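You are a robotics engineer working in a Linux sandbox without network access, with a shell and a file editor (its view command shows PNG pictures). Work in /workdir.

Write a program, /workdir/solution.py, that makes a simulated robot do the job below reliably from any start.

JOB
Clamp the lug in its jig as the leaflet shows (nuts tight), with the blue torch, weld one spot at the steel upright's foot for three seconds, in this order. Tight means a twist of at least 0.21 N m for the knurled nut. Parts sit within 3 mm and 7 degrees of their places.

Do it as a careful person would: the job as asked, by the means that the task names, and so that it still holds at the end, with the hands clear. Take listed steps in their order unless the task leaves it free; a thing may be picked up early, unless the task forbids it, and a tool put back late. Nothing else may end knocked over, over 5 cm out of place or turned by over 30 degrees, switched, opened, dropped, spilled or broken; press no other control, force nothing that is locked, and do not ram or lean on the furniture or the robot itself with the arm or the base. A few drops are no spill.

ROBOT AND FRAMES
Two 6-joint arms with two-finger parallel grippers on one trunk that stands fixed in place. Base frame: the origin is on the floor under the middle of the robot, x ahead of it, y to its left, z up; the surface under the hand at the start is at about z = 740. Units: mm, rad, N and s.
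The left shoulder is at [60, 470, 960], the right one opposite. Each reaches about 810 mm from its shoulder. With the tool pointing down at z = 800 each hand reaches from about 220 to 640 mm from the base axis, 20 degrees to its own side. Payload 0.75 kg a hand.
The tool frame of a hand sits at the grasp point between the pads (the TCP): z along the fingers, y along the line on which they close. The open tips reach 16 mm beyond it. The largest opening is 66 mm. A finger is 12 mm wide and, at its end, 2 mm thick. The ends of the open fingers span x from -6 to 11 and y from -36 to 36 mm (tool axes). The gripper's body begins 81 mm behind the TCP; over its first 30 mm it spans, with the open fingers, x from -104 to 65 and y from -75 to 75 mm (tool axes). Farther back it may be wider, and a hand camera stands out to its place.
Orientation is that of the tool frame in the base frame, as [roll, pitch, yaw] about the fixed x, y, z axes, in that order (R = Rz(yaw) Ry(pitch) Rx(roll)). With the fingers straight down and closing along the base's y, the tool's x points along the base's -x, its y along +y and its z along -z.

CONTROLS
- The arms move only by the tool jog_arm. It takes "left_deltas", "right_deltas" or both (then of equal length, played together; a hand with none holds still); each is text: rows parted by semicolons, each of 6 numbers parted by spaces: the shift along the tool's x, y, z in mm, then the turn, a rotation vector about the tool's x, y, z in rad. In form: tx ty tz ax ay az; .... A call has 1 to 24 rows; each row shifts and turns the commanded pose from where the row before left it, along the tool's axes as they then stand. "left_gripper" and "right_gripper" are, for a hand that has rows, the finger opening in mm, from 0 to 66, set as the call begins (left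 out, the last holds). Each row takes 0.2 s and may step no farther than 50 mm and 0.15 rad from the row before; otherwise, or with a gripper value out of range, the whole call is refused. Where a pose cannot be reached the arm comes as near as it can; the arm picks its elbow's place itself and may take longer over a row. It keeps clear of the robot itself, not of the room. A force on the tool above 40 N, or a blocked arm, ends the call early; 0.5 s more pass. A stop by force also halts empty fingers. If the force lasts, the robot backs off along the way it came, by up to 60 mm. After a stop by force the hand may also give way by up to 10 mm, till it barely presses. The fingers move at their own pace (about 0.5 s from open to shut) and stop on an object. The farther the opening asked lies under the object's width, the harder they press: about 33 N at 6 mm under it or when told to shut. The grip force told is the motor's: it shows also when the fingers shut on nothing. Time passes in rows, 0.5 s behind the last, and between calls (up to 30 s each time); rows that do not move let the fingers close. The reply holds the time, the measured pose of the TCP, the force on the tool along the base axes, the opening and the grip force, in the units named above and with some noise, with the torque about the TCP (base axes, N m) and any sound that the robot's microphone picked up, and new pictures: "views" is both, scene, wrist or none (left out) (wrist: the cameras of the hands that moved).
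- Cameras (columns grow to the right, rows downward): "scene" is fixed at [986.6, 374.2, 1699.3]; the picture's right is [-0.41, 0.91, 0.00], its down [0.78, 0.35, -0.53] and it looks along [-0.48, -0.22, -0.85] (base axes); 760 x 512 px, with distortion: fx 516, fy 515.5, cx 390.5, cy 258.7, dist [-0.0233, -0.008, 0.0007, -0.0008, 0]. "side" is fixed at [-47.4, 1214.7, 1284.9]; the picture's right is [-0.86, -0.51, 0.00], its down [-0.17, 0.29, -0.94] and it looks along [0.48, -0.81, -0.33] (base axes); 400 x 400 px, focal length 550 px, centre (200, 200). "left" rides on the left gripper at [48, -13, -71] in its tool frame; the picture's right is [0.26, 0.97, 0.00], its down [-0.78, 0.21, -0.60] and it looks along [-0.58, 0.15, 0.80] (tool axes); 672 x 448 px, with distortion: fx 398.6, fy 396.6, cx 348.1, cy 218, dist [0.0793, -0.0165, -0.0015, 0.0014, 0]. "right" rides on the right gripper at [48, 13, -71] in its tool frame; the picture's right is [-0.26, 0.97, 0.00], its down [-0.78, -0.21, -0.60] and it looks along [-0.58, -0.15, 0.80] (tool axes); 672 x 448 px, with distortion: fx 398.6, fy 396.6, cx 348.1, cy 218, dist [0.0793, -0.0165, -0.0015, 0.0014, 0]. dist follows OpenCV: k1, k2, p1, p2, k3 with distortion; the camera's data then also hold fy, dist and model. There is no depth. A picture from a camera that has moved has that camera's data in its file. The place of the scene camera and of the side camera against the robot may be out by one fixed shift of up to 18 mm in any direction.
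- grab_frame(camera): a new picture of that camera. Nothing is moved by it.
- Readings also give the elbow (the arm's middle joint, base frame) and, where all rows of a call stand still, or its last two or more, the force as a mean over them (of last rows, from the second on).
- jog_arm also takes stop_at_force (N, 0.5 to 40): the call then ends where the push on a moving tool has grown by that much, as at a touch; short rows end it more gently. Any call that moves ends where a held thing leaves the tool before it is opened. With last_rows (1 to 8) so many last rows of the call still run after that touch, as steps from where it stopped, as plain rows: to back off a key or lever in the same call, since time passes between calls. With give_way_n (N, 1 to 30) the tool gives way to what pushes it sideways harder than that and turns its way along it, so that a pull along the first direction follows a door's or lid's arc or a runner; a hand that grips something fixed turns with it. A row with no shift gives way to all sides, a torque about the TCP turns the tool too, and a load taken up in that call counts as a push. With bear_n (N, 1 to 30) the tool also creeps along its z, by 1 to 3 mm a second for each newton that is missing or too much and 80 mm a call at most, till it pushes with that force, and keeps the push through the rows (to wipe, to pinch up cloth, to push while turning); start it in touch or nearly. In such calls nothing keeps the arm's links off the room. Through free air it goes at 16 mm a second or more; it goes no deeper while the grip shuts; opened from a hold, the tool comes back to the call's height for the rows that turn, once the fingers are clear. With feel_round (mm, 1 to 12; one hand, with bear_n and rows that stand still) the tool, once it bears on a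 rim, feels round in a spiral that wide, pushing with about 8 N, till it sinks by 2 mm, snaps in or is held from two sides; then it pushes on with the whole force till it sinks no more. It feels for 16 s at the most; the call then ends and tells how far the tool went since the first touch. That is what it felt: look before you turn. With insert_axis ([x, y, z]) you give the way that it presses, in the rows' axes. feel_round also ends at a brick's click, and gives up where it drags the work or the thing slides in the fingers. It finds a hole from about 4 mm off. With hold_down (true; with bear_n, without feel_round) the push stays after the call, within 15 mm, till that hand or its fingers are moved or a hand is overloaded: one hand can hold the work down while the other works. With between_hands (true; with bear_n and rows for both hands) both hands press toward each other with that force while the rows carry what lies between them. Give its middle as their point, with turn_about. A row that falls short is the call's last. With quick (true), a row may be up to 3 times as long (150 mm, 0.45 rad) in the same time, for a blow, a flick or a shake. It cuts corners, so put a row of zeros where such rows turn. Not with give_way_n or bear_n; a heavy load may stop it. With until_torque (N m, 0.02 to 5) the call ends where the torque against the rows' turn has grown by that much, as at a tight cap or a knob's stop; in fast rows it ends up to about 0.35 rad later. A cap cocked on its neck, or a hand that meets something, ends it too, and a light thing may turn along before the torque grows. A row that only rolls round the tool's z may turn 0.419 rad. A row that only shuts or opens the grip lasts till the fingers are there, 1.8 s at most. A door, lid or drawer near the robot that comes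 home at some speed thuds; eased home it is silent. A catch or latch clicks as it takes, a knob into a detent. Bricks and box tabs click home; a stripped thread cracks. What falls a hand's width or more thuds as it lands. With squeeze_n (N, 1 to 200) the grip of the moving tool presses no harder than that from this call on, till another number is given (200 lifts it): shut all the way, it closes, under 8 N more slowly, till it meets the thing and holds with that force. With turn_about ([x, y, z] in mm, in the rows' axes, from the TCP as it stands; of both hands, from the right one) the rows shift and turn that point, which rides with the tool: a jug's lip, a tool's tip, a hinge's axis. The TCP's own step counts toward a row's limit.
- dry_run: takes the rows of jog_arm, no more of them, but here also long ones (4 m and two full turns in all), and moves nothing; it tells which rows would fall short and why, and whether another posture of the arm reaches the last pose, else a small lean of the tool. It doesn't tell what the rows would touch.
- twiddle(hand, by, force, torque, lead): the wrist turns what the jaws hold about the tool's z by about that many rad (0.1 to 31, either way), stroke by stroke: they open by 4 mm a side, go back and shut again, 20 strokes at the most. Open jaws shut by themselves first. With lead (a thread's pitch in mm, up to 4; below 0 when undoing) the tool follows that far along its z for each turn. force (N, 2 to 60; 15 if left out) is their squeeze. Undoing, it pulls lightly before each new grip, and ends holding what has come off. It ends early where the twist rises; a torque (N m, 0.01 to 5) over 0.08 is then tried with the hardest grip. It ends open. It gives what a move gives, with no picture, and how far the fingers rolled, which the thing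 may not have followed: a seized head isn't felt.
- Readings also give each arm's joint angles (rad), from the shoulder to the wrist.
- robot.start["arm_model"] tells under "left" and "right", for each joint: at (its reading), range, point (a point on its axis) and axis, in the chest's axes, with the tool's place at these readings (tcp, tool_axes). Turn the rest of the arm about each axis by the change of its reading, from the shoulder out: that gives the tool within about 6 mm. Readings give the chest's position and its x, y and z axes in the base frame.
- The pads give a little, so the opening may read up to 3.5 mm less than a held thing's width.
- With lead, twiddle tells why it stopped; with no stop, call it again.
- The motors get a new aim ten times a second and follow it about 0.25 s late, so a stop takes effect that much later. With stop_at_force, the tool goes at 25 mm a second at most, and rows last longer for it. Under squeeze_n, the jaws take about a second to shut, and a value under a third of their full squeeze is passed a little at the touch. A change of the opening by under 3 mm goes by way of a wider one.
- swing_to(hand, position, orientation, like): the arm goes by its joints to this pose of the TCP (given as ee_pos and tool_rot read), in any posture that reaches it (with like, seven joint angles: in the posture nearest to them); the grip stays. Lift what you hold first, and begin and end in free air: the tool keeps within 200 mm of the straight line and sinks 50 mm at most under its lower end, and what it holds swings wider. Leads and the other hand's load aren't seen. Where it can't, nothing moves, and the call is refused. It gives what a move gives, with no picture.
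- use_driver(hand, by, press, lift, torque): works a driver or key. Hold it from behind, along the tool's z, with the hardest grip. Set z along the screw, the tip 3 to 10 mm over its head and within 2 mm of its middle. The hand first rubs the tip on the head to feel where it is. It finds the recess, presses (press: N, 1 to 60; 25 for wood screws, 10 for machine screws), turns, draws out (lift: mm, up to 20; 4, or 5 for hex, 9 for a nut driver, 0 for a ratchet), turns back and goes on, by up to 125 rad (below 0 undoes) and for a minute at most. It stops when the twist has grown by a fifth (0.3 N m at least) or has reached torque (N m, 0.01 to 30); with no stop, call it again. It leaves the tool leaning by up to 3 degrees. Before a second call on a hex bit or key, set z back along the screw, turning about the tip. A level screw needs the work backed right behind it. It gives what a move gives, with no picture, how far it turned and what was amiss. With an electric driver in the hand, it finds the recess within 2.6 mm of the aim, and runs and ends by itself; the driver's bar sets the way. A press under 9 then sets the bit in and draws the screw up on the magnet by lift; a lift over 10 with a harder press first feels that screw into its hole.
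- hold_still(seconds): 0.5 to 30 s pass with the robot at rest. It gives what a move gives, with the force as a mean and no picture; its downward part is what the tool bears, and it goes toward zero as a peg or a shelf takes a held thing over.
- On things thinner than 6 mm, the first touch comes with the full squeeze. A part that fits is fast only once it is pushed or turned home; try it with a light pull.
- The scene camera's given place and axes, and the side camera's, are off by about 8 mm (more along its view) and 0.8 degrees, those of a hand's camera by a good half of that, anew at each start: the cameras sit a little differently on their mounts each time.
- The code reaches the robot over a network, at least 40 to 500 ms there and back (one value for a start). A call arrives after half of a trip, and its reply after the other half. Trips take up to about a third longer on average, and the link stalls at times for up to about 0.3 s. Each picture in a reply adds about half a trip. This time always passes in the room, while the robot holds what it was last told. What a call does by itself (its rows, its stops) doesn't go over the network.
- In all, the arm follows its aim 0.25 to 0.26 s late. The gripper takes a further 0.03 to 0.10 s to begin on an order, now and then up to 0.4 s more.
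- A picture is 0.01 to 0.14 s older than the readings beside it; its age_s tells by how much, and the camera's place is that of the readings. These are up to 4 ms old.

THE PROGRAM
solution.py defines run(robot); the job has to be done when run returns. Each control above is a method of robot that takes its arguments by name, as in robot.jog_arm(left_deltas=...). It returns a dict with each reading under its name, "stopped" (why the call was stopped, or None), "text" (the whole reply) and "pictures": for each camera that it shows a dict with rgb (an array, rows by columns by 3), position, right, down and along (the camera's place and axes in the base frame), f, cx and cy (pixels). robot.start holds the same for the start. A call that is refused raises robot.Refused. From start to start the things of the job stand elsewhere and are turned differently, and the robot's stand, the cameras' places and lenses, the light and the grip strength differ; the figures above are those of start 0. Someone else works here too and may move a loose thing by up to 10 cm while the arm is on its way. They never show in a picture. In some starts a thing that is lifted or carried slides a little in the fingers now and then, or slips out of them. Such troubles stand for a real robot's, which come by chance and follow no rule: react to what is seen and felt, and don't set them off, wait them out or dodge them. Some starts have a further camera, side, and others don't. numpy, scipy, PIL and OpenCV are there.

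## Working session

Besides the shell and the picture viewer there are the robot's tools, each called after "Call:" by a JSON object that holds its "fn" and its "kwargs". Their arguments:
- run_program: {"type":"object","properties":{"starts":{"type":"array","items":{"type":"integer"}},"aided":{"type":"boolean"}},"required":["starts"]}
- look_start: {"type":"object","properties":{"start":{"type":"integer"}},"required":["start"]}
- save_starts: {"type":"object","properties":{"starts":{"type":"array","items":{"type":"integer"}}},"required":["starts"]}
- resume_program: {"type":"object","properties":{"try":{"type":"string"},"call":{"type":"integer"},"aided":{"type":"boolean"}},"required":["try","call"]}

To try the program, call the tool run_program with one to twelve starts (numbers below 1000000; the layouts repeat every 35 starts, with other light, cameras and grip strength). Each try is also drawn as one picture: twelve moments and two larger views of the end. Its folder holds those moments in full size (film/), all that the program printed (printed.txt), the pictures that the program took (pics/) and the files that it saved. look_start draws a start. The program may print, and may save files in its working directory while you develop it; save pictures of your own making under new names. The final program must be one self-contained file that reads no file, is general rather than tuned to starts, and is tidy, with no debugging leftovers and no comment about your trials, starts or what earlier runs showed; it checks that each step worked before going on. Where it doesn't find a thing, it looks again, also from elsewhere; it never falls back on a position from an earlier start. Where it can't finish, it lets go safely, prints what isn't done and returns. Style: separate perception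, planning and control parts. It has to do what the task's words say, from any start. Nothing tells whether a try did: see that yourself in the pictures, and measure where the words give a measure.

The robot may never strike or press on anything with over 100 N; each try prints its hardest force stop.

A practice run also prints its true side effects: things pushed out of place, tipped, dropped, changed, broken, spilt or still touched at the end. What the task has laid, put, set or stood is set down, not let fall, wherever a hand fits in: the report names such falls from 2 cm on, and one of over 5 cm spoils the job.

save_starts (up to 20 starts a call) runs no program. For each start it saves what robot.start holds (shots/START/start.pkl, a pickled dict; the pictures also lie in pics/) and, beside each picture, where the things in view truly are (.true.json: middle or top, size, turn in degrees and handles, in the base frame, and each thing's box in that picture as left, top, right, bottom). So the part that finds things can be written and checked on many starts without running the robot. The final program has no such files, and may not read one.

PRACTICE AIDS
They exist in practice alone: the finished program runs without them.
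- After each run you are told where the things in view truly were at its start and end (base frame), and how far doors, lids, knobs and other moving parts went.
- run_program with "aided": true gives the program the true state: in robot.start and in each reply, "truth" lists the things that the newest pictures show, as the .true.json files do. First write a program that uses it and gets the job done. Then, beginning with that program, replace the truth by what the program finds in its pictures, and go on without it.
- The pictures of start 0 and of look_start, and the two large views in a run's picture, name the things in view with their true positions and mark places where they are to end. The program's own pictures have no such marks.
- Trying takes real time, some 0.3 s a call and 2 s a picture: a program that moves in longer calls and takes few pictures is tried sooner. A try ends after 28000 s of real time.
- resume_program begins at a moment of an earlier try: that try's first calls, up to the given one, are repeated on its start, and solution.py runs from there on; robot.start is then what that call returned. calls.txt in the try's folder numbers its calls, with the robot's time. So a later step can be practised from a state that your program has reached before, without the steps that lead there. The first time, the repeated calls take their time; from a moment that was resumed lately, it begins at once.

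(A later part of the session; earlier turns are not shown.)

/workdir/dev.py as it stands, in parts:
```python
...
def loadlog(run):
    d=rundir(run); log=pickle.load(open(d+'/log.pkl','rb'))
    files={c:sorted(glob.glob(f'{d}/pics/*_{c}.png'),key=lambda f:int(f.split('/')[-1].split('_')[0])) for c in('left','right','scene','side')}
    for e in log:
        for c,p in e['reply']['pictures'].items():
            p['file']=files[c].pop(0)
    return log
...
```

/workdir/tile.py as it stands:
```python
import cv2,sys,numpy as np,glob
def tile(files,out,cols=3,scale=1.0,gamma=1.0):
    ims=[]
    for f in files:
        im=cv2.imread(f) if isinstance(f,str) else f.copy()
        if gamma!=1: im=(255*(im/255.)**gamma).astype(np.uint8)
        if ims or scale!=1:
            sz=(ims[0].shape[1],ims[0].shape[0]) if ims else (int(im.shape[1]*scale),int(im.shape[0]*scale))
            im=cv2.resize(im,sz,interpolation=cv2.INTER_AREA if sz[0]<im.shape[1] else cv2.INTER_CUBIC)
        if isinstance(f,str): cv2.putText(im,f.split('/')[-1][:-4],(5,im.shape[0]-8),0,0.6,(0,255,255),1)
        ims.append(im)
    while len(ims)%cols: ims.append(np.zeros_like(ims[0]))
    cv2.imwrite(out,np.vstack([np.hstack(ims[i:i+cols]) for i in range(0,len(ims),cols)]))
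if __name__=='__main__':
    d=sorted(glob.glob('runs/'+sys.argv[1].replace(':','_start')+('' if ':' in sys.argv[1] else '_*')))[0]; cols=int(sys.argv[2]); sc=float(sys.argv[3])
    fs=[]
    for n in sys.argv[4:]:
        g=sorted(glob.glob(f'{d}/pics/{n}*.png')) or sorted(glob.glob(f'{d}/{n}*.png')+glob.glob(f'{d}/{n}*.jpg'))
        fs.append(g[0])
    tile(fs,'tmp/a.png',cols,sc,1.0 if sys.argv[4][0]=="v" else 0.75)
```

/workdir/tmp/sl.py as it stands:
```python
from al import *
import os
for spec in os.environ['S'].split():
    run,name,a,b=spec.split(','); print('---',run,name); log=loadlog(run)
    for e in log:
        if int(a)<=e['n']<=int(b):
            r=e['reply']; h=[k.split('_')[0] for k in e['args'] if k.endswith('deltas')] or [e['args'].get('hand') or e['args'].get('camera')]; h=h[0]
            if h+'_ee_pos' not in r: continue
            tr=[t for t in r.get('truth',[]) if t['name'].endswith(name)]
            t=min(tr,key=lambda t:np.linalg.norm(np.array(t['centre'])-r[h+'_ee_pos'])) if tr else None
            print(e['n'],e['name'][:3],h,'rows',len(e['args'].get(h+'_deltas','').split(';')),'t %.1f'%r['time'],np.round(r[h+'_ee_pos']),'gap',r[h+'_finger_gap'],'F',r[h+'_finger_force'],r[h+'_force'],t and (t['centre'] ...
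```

```bash
cd /workdir; ./dg 043; grep -h "DRAWN" runs/043*/printed.txt | head -20; H=50 W=170 ./rc runs/043_start1244
```

```text
--- runs/043_start1174
--- runs/043_start1244
50 STOP left stopped in row 24 (left hand): the held thing left the tool; the commanded pose is now the measured one []
51 TROUBLE the plate slipped out of the fingers
307 TROUBLE the fingers missed the gusset
374 STOP right stopped in row 8 (right hand): the held thing left the tool; the commanded pose is now the measured one []
375 TROUBLE the gusset slipped out of the fingers
496 TROUBLE the gusset has slid too far in the fingers
504 STOP right stopped in row 21 (right hand): the force on the tool passed its limit at 40 N (the readings are from after the stop); the commanded po
627 TROUBLE a pose is out of the right arm's reach
 if time.time() - s.t0 > LIMIT: raise RuntimeError('real time limit')
RuntimeError: real time limit
--- runs/043_start1279
--- runs/043_start1349
--- runs/043_start1384
173 STOP right stopped in row 17 (right hand): the held thing left the tool; the commanded pose is now the measured one []
174 TROUBLE the upright slipped out of the fingers
274 DRAWN IN 2.000000000000006
279 DRAWN IN 1.0000000000000009
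466 DRAWN IN 1.9999999999999964
467 DRAWN IN 1.0000000000000004
471 DRAWN IN 3.9999999999999996
493 DRAWN IN 5.0000000000000036
493 DRAWN IN 5.999999999999999
622 DRAWN IN 1.9999999999999984
670 DRAWN IN 2.000000000000006
--- runs/043_start1244
51 TROUBLE the plate slipped out of the fingers
59 PATCHES [-42.7 328.4 61.95] TRUE [-30. 289. 11.] -178.0 8
66 choose plate [ -32.2 286.7 4.7 -5.2 12.1 -177.96] [0.8 445, 0.9 193, 0.8 358] TRUE [-30. 289. 11.] -178.0 8
66 MOVE plate left [-77.7 129.6 0. 0. 0. 29.52] 5.5 pinch 0 askew 0 head 114 lean 8 camz 0.1 -> head -150 lean 0 camz 0.0
80 gripped 57.5 [ 0.6 0.2 -1.2 -0.0 0.1 0.09]
100 MOVE plate right final 3.4 pinch 0 askew 0 head 29 lean 28 camz 0.5 -> head 0 lean 28 camz 0.5
117 gripped 57.8 [-0.8 0.2 -0.5 -0.2 -0.4 0.12]
168 SET plate True 0.8 647 [ 0.2 -0.1 0.2 -0.1 -0.0 0.15]
173 MOVE upright left [-94.5 121.5 7.4 0. 0. 15.5 ] 4.6 pinch 0 askew 0 head 21 lean 20 camz 0.3 -> head 15 lean 20 camz 0.3
189 gripped 5.7 [ 1.2 -0.8 -1.1 0.0 0.2 -0.24]
208 MOVE upright right final 2.5 pinch 0 askew 0 head 16 lean 28 camz 0.5 -> head -0 lean 28 camz 0.5
223 gripped 5.5 [ 0.0 -0.1 -0.0 0.0 0.0 0.15]
253 SET upright True 0.7 285 [-0.0 0.0 -0.3 0.1 -0.0 0.04]
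258 MOVE gusset left [-138.5 4.1 7.4 0. 0. 178.02] 12.5 pinch 0 askew 0 head 22 lean 44 camz 0.7 -> head -92 lean 45 camz 0.7
269 gripped 4.8 [-0.3 -0.3 -0.4 0.0 -0.0 -0.07]
292 MOVE gusset right final 10.5 pinch 2 askew 0 head -91 lean 10 camz -0.2 -> head 34 lean 18 camz -0.2
307 gripped 0.0 [-0.4 -1.1 4.8 0.3 -0.2 -0.1 ]
307 TROUBLE the fingers missed the gusset
315 PATCHES [-129.5 -1.4 21.17] TRUE [-153. 10. 3.] -18.0 90
323 choose gusset [-167.3 9.9 2.1 -126.7 1.6 -125.06] [0.7 126, 0.6 130, 0.8 91] TRUE [-153. 10. 3.] -18.0 90
323 MOVE gusset left [-135.3 81.3 7.4 -0. -0. -90.21] 13.0 pinch 0 askew 0 head 21 lean 10 camz 0.2 -> head -0 lean 10 camz 0.2
340 gripped 4.8 [-0.8 -1.3 3.0 0.2 0. -0.05]
359 MOVE gusset right final 10.5 pinch 2 askew 0 head -2 lean 10 camz -0.2 -> head 34 lean 18 camz -0.2
373 gripped 4.8 [ 1.3 0.0 4.1 -0.0 0.2 -0.22]
375 TROUBLE the gusset slipped out of the fingers
383 PATCHES [-135.6 74.5 37.23] TRUE [-147. 77. 15.] -89.0 90
391 choose gusset [-132.7 76.2 14.2 69.2 -68.0 -68.37] [0.6 115, 0.7 127, 0.6 106] TRUE [-147. 77. 15.] -89.0 90
391 MOVE gusset left [-89.2 99.7 15. 74.0 -61.3 -61.34] 15.9 pinch 0 askew 0 head 0 lean 19 camz -0.3 -> head 11 lean 20 camz -0.3
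405 gripped 4.8 [-0.0 -0.7 0.2 0.1 -0.2 0.1 ]
422 MOVE gusset left [-139.0 73.3 7.4 0. 0. -21.71] 13.5 pinch 0 askew 0 head 10 lean 45 camz -0.7 -> head -112 lean 45 camz 0.7
432 gripped 4.8 [-0.0 -0.6 -0.2 0.1 0.0 -0.09]
450 MOVE gusset right final 10.7 pinch 2 askew 0 head 69 lean 10 camz -0.2 -> head 34 lean 18 camz -0.2
464 gripped 4.8 [ 0.3 -0.4 -0.2 0.0 -0.1 0.02]
496 TROUBLE the gusset has slid too far in the fingers
504 STOP right stopped in row 21 (right hand): the force on the tool passed its limit at 40 N (the readings are from after the stop); the commanded pose is now the measur
512 PATCHES [ -41.2 -104.2 13.39] TRUE [-26. -93. 3.] 30.0 90
520 choose gusset [ -38.0 -100.2 3.1 -108.3 -31.0 -108.48] [0.7 122, 0.6 128, 0.7 115] TRUE [-26. -93. 3.] 30.0 90
524 PATCHES [-25.9 -92.4 3.18] TRUE [-26. -93. 3.] 30.0 90
532 choose gusset [ -38.2 -100.1 2.5 -108.0 -31.0 -108.77] [0.7 118, 0.6 131, 0.6 113] TRUE [-26. -93. 3.] 30.0 90
532 MOVE gusset right [ -35.0 -153.9 3. -27.8 -86.8 -27.84] 23.6 pinch 6 askew 0 head 33 lean 1 camz -0.0 -> head 144 lean 0 camz 0.0
547 gripped 29.2 [ 0.5 0.0 3.7 0.0 -0.1 0.38]
571 PATCHES [ -46.8 -145.5 3. ] TRUE [ -46. -143. 3.] 106.0 90
578 choose gusset [ -34.3 -151.7 2.2 -29.0 -85.9 -27.58] [0.7 112, 0.6 111, 0.6 111] TRUE [ -46. -143. 3.] 106.0 90
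578 MOVE gusset right [ -48.3 -148.8 7.4 0. 0. 153.03] 18.0 pinch 6 askew 0 head -38 lean 35 camz 0.6 -> head -27 lean 55 camz -0.8
592 gripped 29.2 [ 0.2 2.0 1.9 -0.4 -0.1 -0.29]
610 MOVE gusset right final 11.0 pinch 2 askew 0 head -116 lean 10 camz -0.2 -> head 34 lean 18 camz -0.2
619 gripped 4.8 [ 0.1 -0.5 -0.1 -0.0 0.0 -0. ]
627 TROUBLE a pose is out of the right arms reach
643 PATCHES [-30.2 -90.1 21.56] TRUE [-30. -90. 22.] 162.0 0
651 choose gusset [-30.0 -90.1 7.1 -0.2 0.1 162.37] [0.6 108, 0.7 119, 0.6 79] TRUE [-30. -90. 22.] 162.0 0
```

```bash
cd /workdir; cat tmp/mv.py; R=043 python3 - < tmp/mv.py | head -30; grep -h "MOVE" runs/043_start1279/printed.txt
```

```text
from al import *
import os
R=os.environ['R']
for d in sorted(glob.glob(f'runs/{R}_start*')):
    r=R+':'+d.split('start')[1]
    try: log=loadlog(r)
    except Exception as e: print(r,e); continue
    last={}; out=[]
    w=[int(l.split()[0]) for l in open(d+'/printed.txt') if ' WELD ' in l]
    for e in log:
        for t in e['reply'].get('truth',[]):
            if t['name'] in ('blue torch','slotted board','leaflet','blue torch hose'):
                c=np.array(t['centre']); k=t['name']
                if k in last and np.abs(c-last[k][0]).max()>1.5 and (not w or e['n']<w[0]+5): out.append((k[-5:],last[k][1],e['n'],(c-last[k][0]).astype(int).tolist()))
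                last[k]=(c,e['n'])
    print(r,out[:8])
043:1174 []
043:1244 []
043:1279 []
043:1349 []
043:1384 []
36 MOVE plate left [-66.85 121.2 0.  0.  0. 18.67] 5.1 pinch 0 askew 0 head -68 lean 20 camz 0.3 -> head 19 lean 20 camz 0.3
67 MOVE plate right final 3.0 pinch 0 askew 0 head 19 lean 34 camz 0.6 -> head 0 lean 35 camz 0.6
119 MOVE upright left [-124.78 98.07 7.4  0.  0.  20.52] 4.6 pinch 0 askew 0 head 21 lean 20 camz 0.3 -> head 21 lean 20 camz 0.3
149 MOVE upright right final 2.5 pinch 0 askew 0 head 20 lean 20 camz 0.3 -> head -0 lean 20 camz 0.3
208 MOVE gusset left [-137.2 84.87 7.4  0.  0. -67.29] 11.5 pinch 0 askew 0 head 20 lean 10 camz 0.2 -> head 23 lean 10 camz 0.2
238 MOVE gusset right final 9.2 pinch 2 askew 0 head 21 lean 10 camz -0.2 -> head 32 lean 19 camz -0.2
337 MOVE gusset left [-82.31 269.84 7.4 0.  0. 127.83] 7.9 pinch 0 askew 0 head 22 lean 35 camz 0.6 -> head -142 lean 35 camz 0.6
370 MOVE gusset left final 5.8 pinch 0 askew 0 head 37 lean 49 camz 0.8 -> head -90 lean 49 camz 0.8
```

```bash
cd /workdir; cat > tmp/x.py <<'EOF'
from al import *
for r in ['043:1279','043:1384','042:1279','042:1314']:
    log=loadlog(r); last=None
    for e in log:
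        c=[np.array(t['centre']) for t in e['reply'].get('truth',[]) if t['name']=='strap clamp' and t['centre'][0]<540]
        if c:
            if last is not None and np.abs(c[0]-last[0]).max()>1.5: print(r,last[1],e['n'],last[0],c[0], e.get('name'), np.round(e['reply'].get('left_ee_pos',0)), np.round(e['reply'].get('right_ee_pos',0)))
            last=(c[0],e['n'])
EOF
python3 - < tmp/x.py; S="043:1244,gusset,299,308" python3 - < tmp/sl.py | cut -c1-150;  S="043:1244,gusset,366,374" python3 - < tmp/sl.py| cut -c1-150; W=170 ./pr 043:1244 464 512 | grep -v "watch right" | head -50
```

```text
043:1279 67 68 [435. 100. 746.] [495. 124. 746.] jog_arm [374. 434. 981.] [ 307. -470.  973.]
043:1384 172 173 [435. 100. 746.] [433. 103. 746.] jog_arm [309. 472. 974.] [470.  -4. 890.]
043:1384 229 230 [433. 103. 746.] [426. 109. 746.] jog_arm [467. 160. 806.] [ 308. -470.  973.]
043:1384 230 231 [426. 109. 746.] [424. 111. 746.] jog_arm [459.  61. 886.] [ 308. -470.  973.]
042:1279 105 106 [434. 102. 746.] [436. 106. 746.] jog_arm [310. 471. 975.] [444.  29. 763.]
042:1279 106 107 [436. 106. 746.] [438. 108. 746.] jog_arm [310. 471. 975.] [446.  31. 763.]
042:1314 64 65 [435. 100. 746.] [435. 102. 746.] jog_arm [429.  34. 757.] [ 306. -471.  972.]
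--- 043:1244 gusset
299 jog right rows 6 t 524.3 [416. -98. 786.] gap 20.6 F 0.0 [2.1, 3.0, 0.9] ([408.0, -76.0, 762.0], 179.0, 0) 
300 jog right rows 5 t 525.9 [416. -99. 787.] gap 20.6 F 0.1 [-0.6, 0.2, -2.5] ([408.0, -76.0, 762.0], 179.0, 0) 
301 jog right rows 4 t 527.2 [418. -97. 791.] gap 20.6 F 0.1 [0.0, 2.1, -2.3] ([408.0, -76.0, 762.0], 179.0, 0) 
302 jog right rows 4 t 528.6 [418. -98. 789.] gap 20.6 F 0.1 [4.1, 4.3, -2.1] ([408.0, -76.0, 762.0], 179.0, 0) 
303 jog right rows 6 t 530.4 [ 417. -100.  778.] gap 20.6 F 0.2 [1.1, 1.8, 5.2] ([408.0, -73.0, 762.0], 178.0, 0) 
304 jog right rows 7 t 532.4 [ 417. -100.  778.] gap 20.2 F 0.1 [2.5, 4.8, 10.8] ([408.0, -72.0, 762.0], 178.0, 0) 
305 jog right rows 6 t 534.1 [ 417. -100.  778.] gap 20.2 F 0.0 [-7.6, -7.6, 9.6] ([408.0, -72.0, 762.0], 178.0, 0) 
306 jog right rows 7 t 536.1 [ 418. -100.  778.] gap 20.2 F 0.0 [2.1, 3.7, 13.9] ([408.0, -72.0, 762.0], 178.0, 0) 
307 jog right rows 2 t 537.3 [ 423. -101.  778.] gap 0.0 F 25.8 [3.4, 4.1, 10.4] ([392.0, -70.0, 743.0], -18.0, 90) 
308 swi left rows 1 t 538.1 [307. 468. 971.] gap 65.9 F 0.0 [-3.2, 1.3, -2.8] ([606.0, 292.0, 771.0], -68.0, 0) 
--- 043:1244 gusset
366 jog right rows 5 t 668.3 [421. -14. 794.] gap 20.2 F 0.0 [-7.2, -9.2, 1.1] ([408.0, -1.0, 762.0], -90.0, 0) 
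367 jog right rows 10 t 670.9 [422. -13. 787.] gap 20.2 F 0.0 [-4.4, -6.2, 1.5] ([408.0, -1.0, 762.0], -90.0, 0) 
368 jog right rows 3 t 672.0 [420. -15. 782.] gap 20.2 F 0.1 [-0.7, -0.5, 2.4] ([408.0, -1.0, 762.0], -90.0, 0) 
369 jog right rows 5 t 673.6 [422. -11. 787.] gap 20.2 F 0.1 [4.7, 5.7, -2.4] ([408.0, -1.0, 762.0], -90.0, 0) 
370 jog right rows 4 t 675.0 [421. -14. 784.] gap 20.2 F 0.0 [7.0, 10.2, -2.1] ([408.0, -1.0, 762.0], -90.0, 0) 
371 jog right rows 5 t 676.6 [425. -14. 774.] gap 20.2 F 0.4 [-4.9, -4.5, 3.1] ([408.0, -1.0, 762.0], -90.0, 0) 
372 jog right rows 6 t 678.3 [425. -14. 774.] gap 21.0 F 3.0 [1.0, 2.6, 12.2] ([408.0, -1.0, 762.0], -90.0, 0) 
373 jog right rows 2 t 679.5 [426. -15. 773.] gap 4.8 F 33.2 [-5.0, -7.6, 7.1] ([408.0, -3.0, 762.0], -100.0, 3) 
374 jog right rows 8 t 682.0 [425. -16. 791.] gap 0.0 F 26.2 [-2.6, -4.9, 0.3] ([398.0, -3.0, 755.0], -89.0, 90) stopped in row 8 (ri
464 gripped 4.8 [0.39 -0.46 -0.25 0.04 -0.12 0.02]
== checkpoint taken call 465 t=1058
466 DRAWN IN 1.9999999999999964
467 DRAWN IN 1.0000000000000004
471 watch left moved [-1.82 2.46 2.12 0.2 0.29 0.48] [0.78 180, 0.78 455, 0.75 15] F [-4.7 4.8 0.9]
471 gusset [18.87 22.13 59.61 1.65 -14.99 1.43] slip [-0.84 -0.08 0.59 0.51 -1.71 -0.5] TRUE [16. 22. 72.] 1.0 15
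471 DRAWN IN 3.9999999999999996
474 watch left moved [-1.03 0.5 2.04 -0.02 0.03 0.25] [0.76 191, 0.75 452, 0.56 20] F [-4.7 4.8 0.9]
474 gusset [18.64 13.94 48.11 -2.97 -14.38 0.81] slip [0.42 -0.16 1.51 -0.07 2.52 -0.46] TRUE [15. 15. 62.] 0.0 14
477 watch left moved [-0.37 0.18 1.61 -0.05 0. 0.13] [0.77 187, 0.74 425, 0.51 20] F [-4.7 4.8 0.9]
477 gusset [21.13 13.65 38.2 -0.73 -14.29 0.15] slip [0.03 0. -0.01 -0. 0.05 0.] TRUE [17. 14. 53.] -1.0 14
477 choose gusset [21.71 11.44 36.71 -1.05 -8.61 -1.65] [0.59 19, 0.97 1] [1. 0.8 0.2 -1.8 -1.2 -1.1 -0. 0.6 -1.9 -1. -1.] TRUE [17. 14. 53.] -1.0 14
477 watch left moved [-0.37 0.18 1.61 -0.05 0. 0.13] [0.77 187, 0.74 426, 0.53 20] F [-4.7 4.8 0.9]
477 gusset [21.12 13.6 38.2 -0.78 -14.29 0.15] slip [0.04 0. -0.01 -0. 0.06 0.] TRUE [17. 14. 53.] -1.0 14
477 SINK [-1.99 1.3 10.45 -0.79 0.71 0.04] pressed 0.0 0 q1 1.339
480 watch left moved [-0.17 -0.35 1.82 -0.13 -0.07 0.15] [0.77 188, 0.74 444, 0.57 22] F [-4.7 4.8 0.9]
480 gusset [24.88 13.56 40.66 -0.62 -15.3 -0.01] slip [0.09 0. -0.02 -0. 0.02 0.] TRUE [20. 14. 55.] -1.0 15
480 SINK [1.77 1.26 12.9 -0.61 -0.3 -0.09] pressed 0.0 1 q1 1.331
483 watch left moved [0.58 -0.47 1.78 -0.16 -0.03 0.13] [0.77 187, 0.74 418, 0.52 15] F [-4.7 4.8 0.9]
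483 gusset [23.27 11.14 34.63 -0.68 -15.05 0.02] slip [0.5 -0.04 -0.35 0.05 -0.2 -0.08] TRUE [18. 12. 49.] -1.0 15
483 SINK [0.16 -1.16 6.88 -0.67 -0.05 -0.07] pressed 0.0 1 q1 1.324
486 watch left moved [0.57 -0.68 1.63 -0.2 -0.06 0.14] [0.76 189, 0.73 417, 0.58 16] F [-4.7 4.8 0.9]
486 gusset [22.13 10.55 35.65 -2.77 -14.58 -0.41] slip [0.01 0.09 -0.14 -0.14 2.13 0.18] TRUE [18. 12. 50.] -1.0 15
486 SINK [-0.98 -1.75 7.9 -2.69 0.41 -0.76] pressed 1.0 2 q1 1.325
489 watch left moved [0.72 -0.73 1.66 -0.21 -0.07 0.1] [0.78 182, 0.73 419, 0.45 21] F [-4.7 4.8 0.9]
489 gusset [23.02 14.44 36.32 -1.84 -14.69 -0.64] slip [-0.03 0. 0.03 -0. -0.05 0.] TRUE [19. 15. 50.] -1.0 15
489 choose gusset [10.83 24.18 80.61 -105.27 6.55 -20.07] [0.39 40, 0.50 104] [0.5 0.8 -1.4 -2. -2. -1.2 -2.5 -0.6 0.2 -0.5 -0.4] TRUE [19. 15. 50.] -1.0 15
489 watch left moved [0.75 -0.73 1.62 -0.21 -0.06 0.1] [0.79 167, 0.69 436, 0.38 42] F [-4.7 4.8 0.9]
489 gusset [10.78 23.97 80.62 -105.01 6.5 -20.05] slip [0.04 0.01 -0.03 0.05 -0.26 0.01] TRUE [19. 15. 50.] -1.0 15
489 SINK [-12.33 11.67 52.87 -101.97 16.85 -33.74] pressed 0.0 3 q1 1.330
493 watch left moved [-0.42 -1.04 1.88 -0.2 -0.16 0.11] [0.80 157, 0.67 417, 0.15 43] F [-4.7 4.8 0.9]
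493 gusset [15.38 31.29 72.95 -103.86 4.28 -22.18] slip [-0.03 -0. -0.04 -0.01 0.02 -0.] TRUE [24. 25. 49.] -1.0 33
493 choose gusset [8.55 21.65 90.71 -104.37 4.37 -22.52] [0.31 31, 0.65 174] [-0.6 2.9 2.1 0. -1.6 0.3 -0.4 0.6 0.9 -2.7 0.3] TRUE [24. 25. 49.] -1.0 33
493 watch left moved [-0.38 -0.96 1.96 -0.2 -0.15 0.09] [0.80 160, 0.70 413, 0.37 32] F [-4.7 4.8 0.9]
493 gusset [8.53 21.58 90.73 -104.32 4.36 -22.51] slip [0.01 0. -0.03 0.01 -0.04 -0.] TRUE [24. 25. 49.] -1.0 33
493 SINK [-14.58 9.28 62.98 -100.88 14.73 -36.07] pressed 17.7 3 q1 1.359
493 DRAWN IN 5.0000000000000036
493 DRAWN IN 5.999999999999999
496 watch left moved [-0.42 -1.55 1.92 -0.07 -0.17 0.1] [0.80 181, 0.74 515, 0.28 27] F [-4.7 4.8 0.9]
496 gusset [20.94 17.1 124.42 -104.21 4.4 -22.89] slip [-0.07 -0.02 -1.09 -0.21 0.85 0.01] TRUE [36. 22. 82.] -1.0 36
496 choose gusset [21.53 18.49 123.58 -106.7 4.98 -22.95] [0.39 29, 0.56 166] [1.9 -0.8 -1.5 -0.7 0.7 -1.1 -0.7 -1. -0.8 -0.3 -0.3] TRUE [36. 22. 82.] -1.0 36
496 watch left moved [-0.28 -1.35 2.18 -0.06 -0.13 0.04] [0.80 181, 0.73 518, 0.19 30] F [-4.7 4.8 0.9]
496 gusset [21.5 18.42 123.52 -106.65 4.97 -22.97] slip [0.01 0. 0.01 0.01 -0.02 -0.01] TRUE [36. 22. 82.] -1.0 36
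496 TROUBLE the gusset has slid too far in the fingers
== checkpoint trouble call 496 t=1141
504 STOP right stopped in row 21 (right hand): the force on the tool passed its limit at 40 N (the readings are from after the stop); the commanded pose is now the measur
509 locate gusset [-57.65 -110.35 17.85 -104.19 37.78 -45.8] moved [-5.08 1.91 0.43 -0.03 0.04 1.3] 0.23 152 0.23 152 TRUE [-26. -93. 3.] 30.0 90
512 PATCHES [-41.28 -104.26 13.39] [(1.6, -25.0, -101.0), (2.3, -158.0, 18.0), (1.2, -41.0, -104.0), (2.4, 61.0, 373.0), (2.4, 39.0, 430.0), (0.7, -164.0, -18.0), (0.4, -
```

```bash
cd /workdir; W=190 ./pr 043:1244 290 307; W=190 ./pr 043:1244 357 373;  W=170 ./pr 043:1244 610 720 | grep -v "watch right" | head -70; ls runs/043_start1244 | grep -E "v0(29|36)"
```

```text
292 locate gusset [-137.88 3.7 8.04 -0.16 0.03 178.07] moved [0.69 -0.39 0.64 -0.02 -0.1 0.05] 0.64 114 0.64 114 TRUE [-137. 4. 22.] 179.0 0
292 MOVE gusset right final 10.5 pinch 2 askew 0 head -91 lean 10 camz -0.2 -> head 34 lean 18 camz -0.2
295 locate gusset [-130.42 2.11 7.67 0. -0.05 -179.21] moved [7.46 -1.59 -0.37 -0.01 0.11 2.72] 0.48 28 0.48 28 TRUE [-137. 4. 22.] 179.0 0
297 locate gusset [-129.82 -1.41 6.78 1.9 -0.05 179.68] moved [0.61 -3.52 -0.9 0.05 1.21 -1.1] 0.54 108 0.54 108 TRUE [-137. 4. 22.] 179.0 0
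307 gripped 0.0 [-0.44 -1.15 4.82 0.35 -0.2 -0.1]
307 TROUBLE the fingers missed the gusset
== checkpoint trouble call 307 t=682
359 locate gusset [-136.51 80.55 6.62 -0.11 -0.4 -90.05] moved [-1.17 -0.82 -0.78 -0.33 -0.18 0.15] 0.66 117 0.66 117 TRUE [-137. 79. 22.] -90.0 0
359 MOVE gusset right final 10.5 pinch 2 askew 0 head -2 lean 10 camz -0.2 -> head 34 lean 18 camz -0.2
363 locate gusset [-136.7 78.98 7.27 -0.02 -0.03 -91.43] moved [-0.19 -1.57 0.65 0.3 0.17 -1.37] 0.65 42 0.65 42 TRUE [-137. 79. 22.] -90.0 0
365 locate gusset [-135.94 76.1 5.25 -0.59 -0.65 -96.85] moved [0.76 -2.88 -2.02 -0.75 -0.02 -5.43] 0.58 108 0.58 108 TRUE [-137. 79. 22.] -90.0 0
373 gripped 4.8 [1.34 0.02 4.15 -0.01 0.23 -0.22]
610 locate gusset [-50.55 -147.45 7.96 -0.07 -0.03 153.56] moved [-2.24 1.35 0.56 0.01 -0.05 0.54] 0.76 114 0.76 114 TRUE [-50. -146. 22.] 152.0 0
610 MOVE gusset right final 11.0 pinch 2 askew 0 head -116 lean 10 camz -0.2 -> head 34 lean 18 camz -0.2
612 locate gusset [-49.59 -146.38 7.13 0.03 -0.05 153.12] moved [0.96 1.07 -0.83 0.03 0.06 -0.44] 0.64 33 0.64 33 TRUE [-50. -146. 22.] 152.0 0
614 locate gusset [-50.22 -147.46 5.81 -0.34 -0.14 152.14] moved [-0.63 -1.08 -1.32 -0. -0.28 -0.97] 0.63 110 0.63 110 TRUE [-50. -146. 22.] 152.0 0
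619 gripped 4.8 [0.17 -0.58 -0.16 -0.05 0.08 -0.]
== checkpoint taken call 620 t=1501
622 DRAWN IN 1.9999999999999984
627 watch left moved [-1.38 1.16 0.93 0.31 0.1 0.25] [0.78 183, 0.77 439, 0.79 12] F [-4.4 4.8 0.4]
627 gusset [23.9 20.8 56.86 4.41 -15.38 0.89] slip [0.41 -0.13 -1.91 0.37 -4.41 -0.04] TRUE [21. 20. 70.] 0.0 16
627 TROUBLE a pose is out of the right arms reach
== checkpoint trouble call 627 t=1517
640 locate gusset [-30.28 -90.22 7.16 0.05 0.29 162.3] moved [-0.39 1.97 -0.24 -0.2 0.07 -0.17] 0.71 108 0.71 108 TRUE [-30. -90. 22.] 162.0 0
643 PATCHES [-30.26 -90.17 21.56] [(2.4, -32.0, -104.0), (2.3, -157.0, 18.0), (1.2, -30.0, -90.0), (2.4, 61.0, 374.0), (2.4, 39.0, 430.0), (0.5, 4.0, -91.0), (0.6, -165.0
651 choose gusset [-30.03 -90.15 7.16 -0.23 0.11 162.37] [0.65 108, 0.72 119, 0.69 79] [-2.5 5.1 0.4 1.8 0.5 0.2 2.3 0. 1.4 -1.9 0.1] TRUE [-30. -90. 22.] 162.0 0
== checkpoint recovered call 651 t=1563
651 MOVE gusset right final 11.7 pinch 2 askew 0 head -107 lean 10 camz -0.2 -> head 34 lean 18 camz -0.2
655 locate gusset [-30.43 -90.39 6.72 -0.1 0.02 160.67] moved [-0.4 -0.25 -0.44 0.08 0.08 -1.71] 0.69 42 0.69 42 TRUE [-30. -90. 22.] 162.0 0
657 locate gusset [-30.13 -90.5 7.48 0.08 0.47 162.25] moved [0.3 -0.1 0.76 -0.29 0.18 1.58] 0.75 101 0.75 101 TRUE [-30. -90. 22.] 162.0 0
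667 gripped 4.8 [-0.3 0.84 0.27 -0.01 0. -0.14]
== checkpoint taken call 668 t=1599
670 DRAWN IN 2.000000000000006
675 watch left moved [-1.51 0.73 1.01 0.26 0.06 0.25] [0.78 178, 0.75 453, 0.68 21] F [-3. 4.1 -0.2]
675 gusset [24.2 22.52 59.7 0.81 -15.34 -0.23] slip [-0.64 -0.16 1.01 0.25 -0.57 0.32] TRUE [21. 23. 73.] -1.0 15
678 watch left moved [-1.16 -0.11 1.44 0. 0.08 0.24] [0.80 178, 0.75 430, 0.63 21] F [-3. 4.1 -0.2]
678 gusset [23.02 20.39 47.93 0.14 -14.75 -0.19] slip [-0.09 -0.16 0.28 -0.26 -0.01 0.28] TRUE [19. 21. 62.] 0.0 15
681 watch left moved [-0.79 -0.06 1.26 -0.08 0.06 0.18] [0.78 185, 0.73 406, 0.51 22] F [-3. 4.1 -0.2]
681 gusset [21.36 13.25 37.5 -0.55 -14.54 0.17] slip [0.05 0. -0.06 -0. 0.01 -0.] TRUE [18. 13. 52.] 0.0 15
681 choose gusset [19.62 15.63 39.01 6.01 -14.28 2.71] [0.59 21, 0.00 0] [0.9 -0.3 -2. -2.9 0.5 -1.1 -0.6 0.4 -0.8 -0.5 -1.3] TRUE [18. 13. 52.] 0.0 15
681 watch left moved [-0.79 -0.06 1.27 -0.08 0.06 0.18] [0.78 185, 0.73 407, 0.52 22] F [-3. 4.1 -0.2]
681 gusset [21.35 13.19 37.55 -0.56 -14.54 0.17] slip [0.05 0. -0.06 -0. 0.01 -0.] TRUE [18. 13. 52.] 0.0 15
681 SINK [-1.76 0.89 9.8 -0.57 0.46 0.1] pressed 0.0 0 q1 1.348
684 watch left moved [-0.71 -0.46 1.27 -0.12 0.05 0.15] [0.79 184, 0.73 419, 0.42 21] F [-3. 4.1 -0.2]
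684 gusset [24.85 12.79 39.62 -0.62 -15.45 0.07] slip [0.03 -0. -0.07 0. 0.15 -0.] TRUE [21. 13. 54.] 0.0 16
684 choose gusset [23.53 10.62 42.27 -3.55 -16.31 -5.94] [0.60 15, 0.00 0] [0.8 -0.2 -0.1 0.4 -2.9 0.6 -0.5 0.3 0.3 -1.9 -1.2] TRUE [21. 13. 54.] 0.0 16
684 watch left moved [-0.72 -0.47 1.25 -0.12 0.04 0.16] [0.79 185, 0.73 420, 0.43 20] F [-3. 4.1 -0.2]
684 gusset [24.82 12.7 39.73 -0.79 -15.45 0.05] slip [0.04 -0. -0.08 0. 0.16 -0.] TRUE [21. 13. 54.] 0.0 16
684 SINK [1.71 0.4 11.98 -0.78 -0.45 -0.05] pressed 0.0 1 q1 1.343
687 watch left moved [-0.68 -0.72 1.35 -0.12 0.06 0.12] [0.79 183, 0.75 426, 0.68 22] F [-3. 4.1 -0.2]
687 gusset [24.72 13.89 41.14 -0.69 -15.4 -0.09] slip [0.09 0. -0.06 0.01 0.29 0.] TRUE [21. 14. 55.] 0.0 16
687 SINK [1.6 1.59 13.39 -0.67 -0.4 -0.18] pressed 0.0 1 q1 1.342
690 watch left moved [-0.44 -0.65 0.98 -0.19 0.07 0.1] [0.78 187, 0.74 398, 0.57 22] F [-3. 4.1 -0.2]
690 gusset [22.87 11.2 35.82 -1.47 -14.92 0.06] slip [-0. 0. -0.01 0.01 0.08 0.] TRUE [19. 12. 50.] 1.0 15
690 SINK [-0.24 -1.1 8.07 -1.46 0.08 -0.13] pressed 0.0 1 q1 1.352
693 watch left moved [-0.44 -0.78 0.95 -0.19 0.07 0.08] [0.78 186, 0.75 387, 0.52 18] F [-3. 4.1 -0.2]
693 gusset [22.73 11.38 35.34 -1.79 -14.84 -0.08] slip [-0.09 -0. -0.08 -0. 0.4 -0.01] TRUE [19. 12. 49.] 0.0 15
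693 SINK [-0.38 -0.92 7.59 -1.76 0.16 -0.31] pressed 0.0 2 q1 1.353
696 watch left moved [-0.44 -0.87 1.02 -0.16 0.1 0.07] [0.80 182, 0.74 400, 0.69 19] F [-3. 4.1 -0.2]
696 gusset [24.46 13.08 33.97 -1.52 -15.21 -0.19] slip [0.08 0. -0.03 -0. 0.13 -0.] TRUE [21. 13. 48.] 0.0 15
696 SINK [1.35 0.78 6.22 -1.48 -0.21 -0.38] pressed 0.0 3 q1 1.352
699 watch left moved [-0.21 -0.9 0.72 -0.19 0.11 0.07] [0.78 181, 0.73 390, 0.55 13] F [-3. 4.1 -0.2]
699 gusset [23.77 12.8 33.41 -1.62 -14.96 -0.19] slip [0.03 0. -0.01 -0. 0.06 -0.] TRUE [20. 13. 47.] 0.0 15
699 SINK [0.66 0.5 5.66 -1.58 0.04 -0.4] pressed 0.0 4 q1 1.352
702 watch left moved [0.85 -0.71 0.28 -0.24 0.16 -0.03] [0.77 179, 0.74 371, 0.67 10] F [-3. 4.1 -0.2]
702 gusset [24.17 12.77 30.79 -1.65 -14.8 -0.24] slip [0.05 0. 0.01 -0. 0.06 0.] TRUE [20. 13. 45.] 0.0 15
702 SINK [1.06 0.47 3.03 -1.6 0.2 -0.45] pressed 0.9 4 q1 1.351
705 watch left moved [0.86 -0.78 0.19 -0.23 0.19 -0.02] [0.76 180, 0.73 379, 0.58 13] F [-3. 4.1 -0.2]
705 gusset [24.35 12.85 30.42 -1.79 -14.53 -0.31] slip [0.05 0. 0. -0. 0.06 0.] TRUE [20. 13. 44.] 0.0 15
705 SINK [1.24 0.55 2.67 -1.73 0.47 -0.54] pressed 5.0 4 q1 1.363
714 watch left moved [0.78 -0.86 -0.24 -0.24 0.23 -0.07] [0.78 198, 0.74 481, 0.88 50] F [-3. 4.1 -0.2]
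714 gusset [25.55 12.09 27.42 0.4 -0.13 -0.39] slip [0. 0. 0. 0. 0. 0.] TRUE [24. 13. 42.] 0.0 0
714 SET gusset True 0.81 61 [0.55 -0.21 -0.58 0.4 -0.13 -0.39]
== checkpoint step6 call 715 t=1682
718 MOVE gusset right [-50.15 -124.56 3. 49.37 -79.83 49.37] 19.4 pinch 6 askew 0 head 170 lean 11 camz 0.2 -> head 63 lean 10 camz 0.2
Traceback (most recent call last):
 File "solution.py", line 2473, in run
 try: body(begin(r))
 File "solution.py", line 2479, in body
 do(job,[0,5,6,7,8,12] if JIG_AT[1]<-50 else [0,1,2]); print(ALL DONE)
 File "solution.py", line 2466, in do
 name,step=job.steps()[k]; job.persist(step); job.done.append(k); checkpoint(step%d%k,job)
v0292a_gusset.png
v0295a_gusset.png
v0297a_gusset.png
v0363a_gusset.png
v0365a_gusset.png
```

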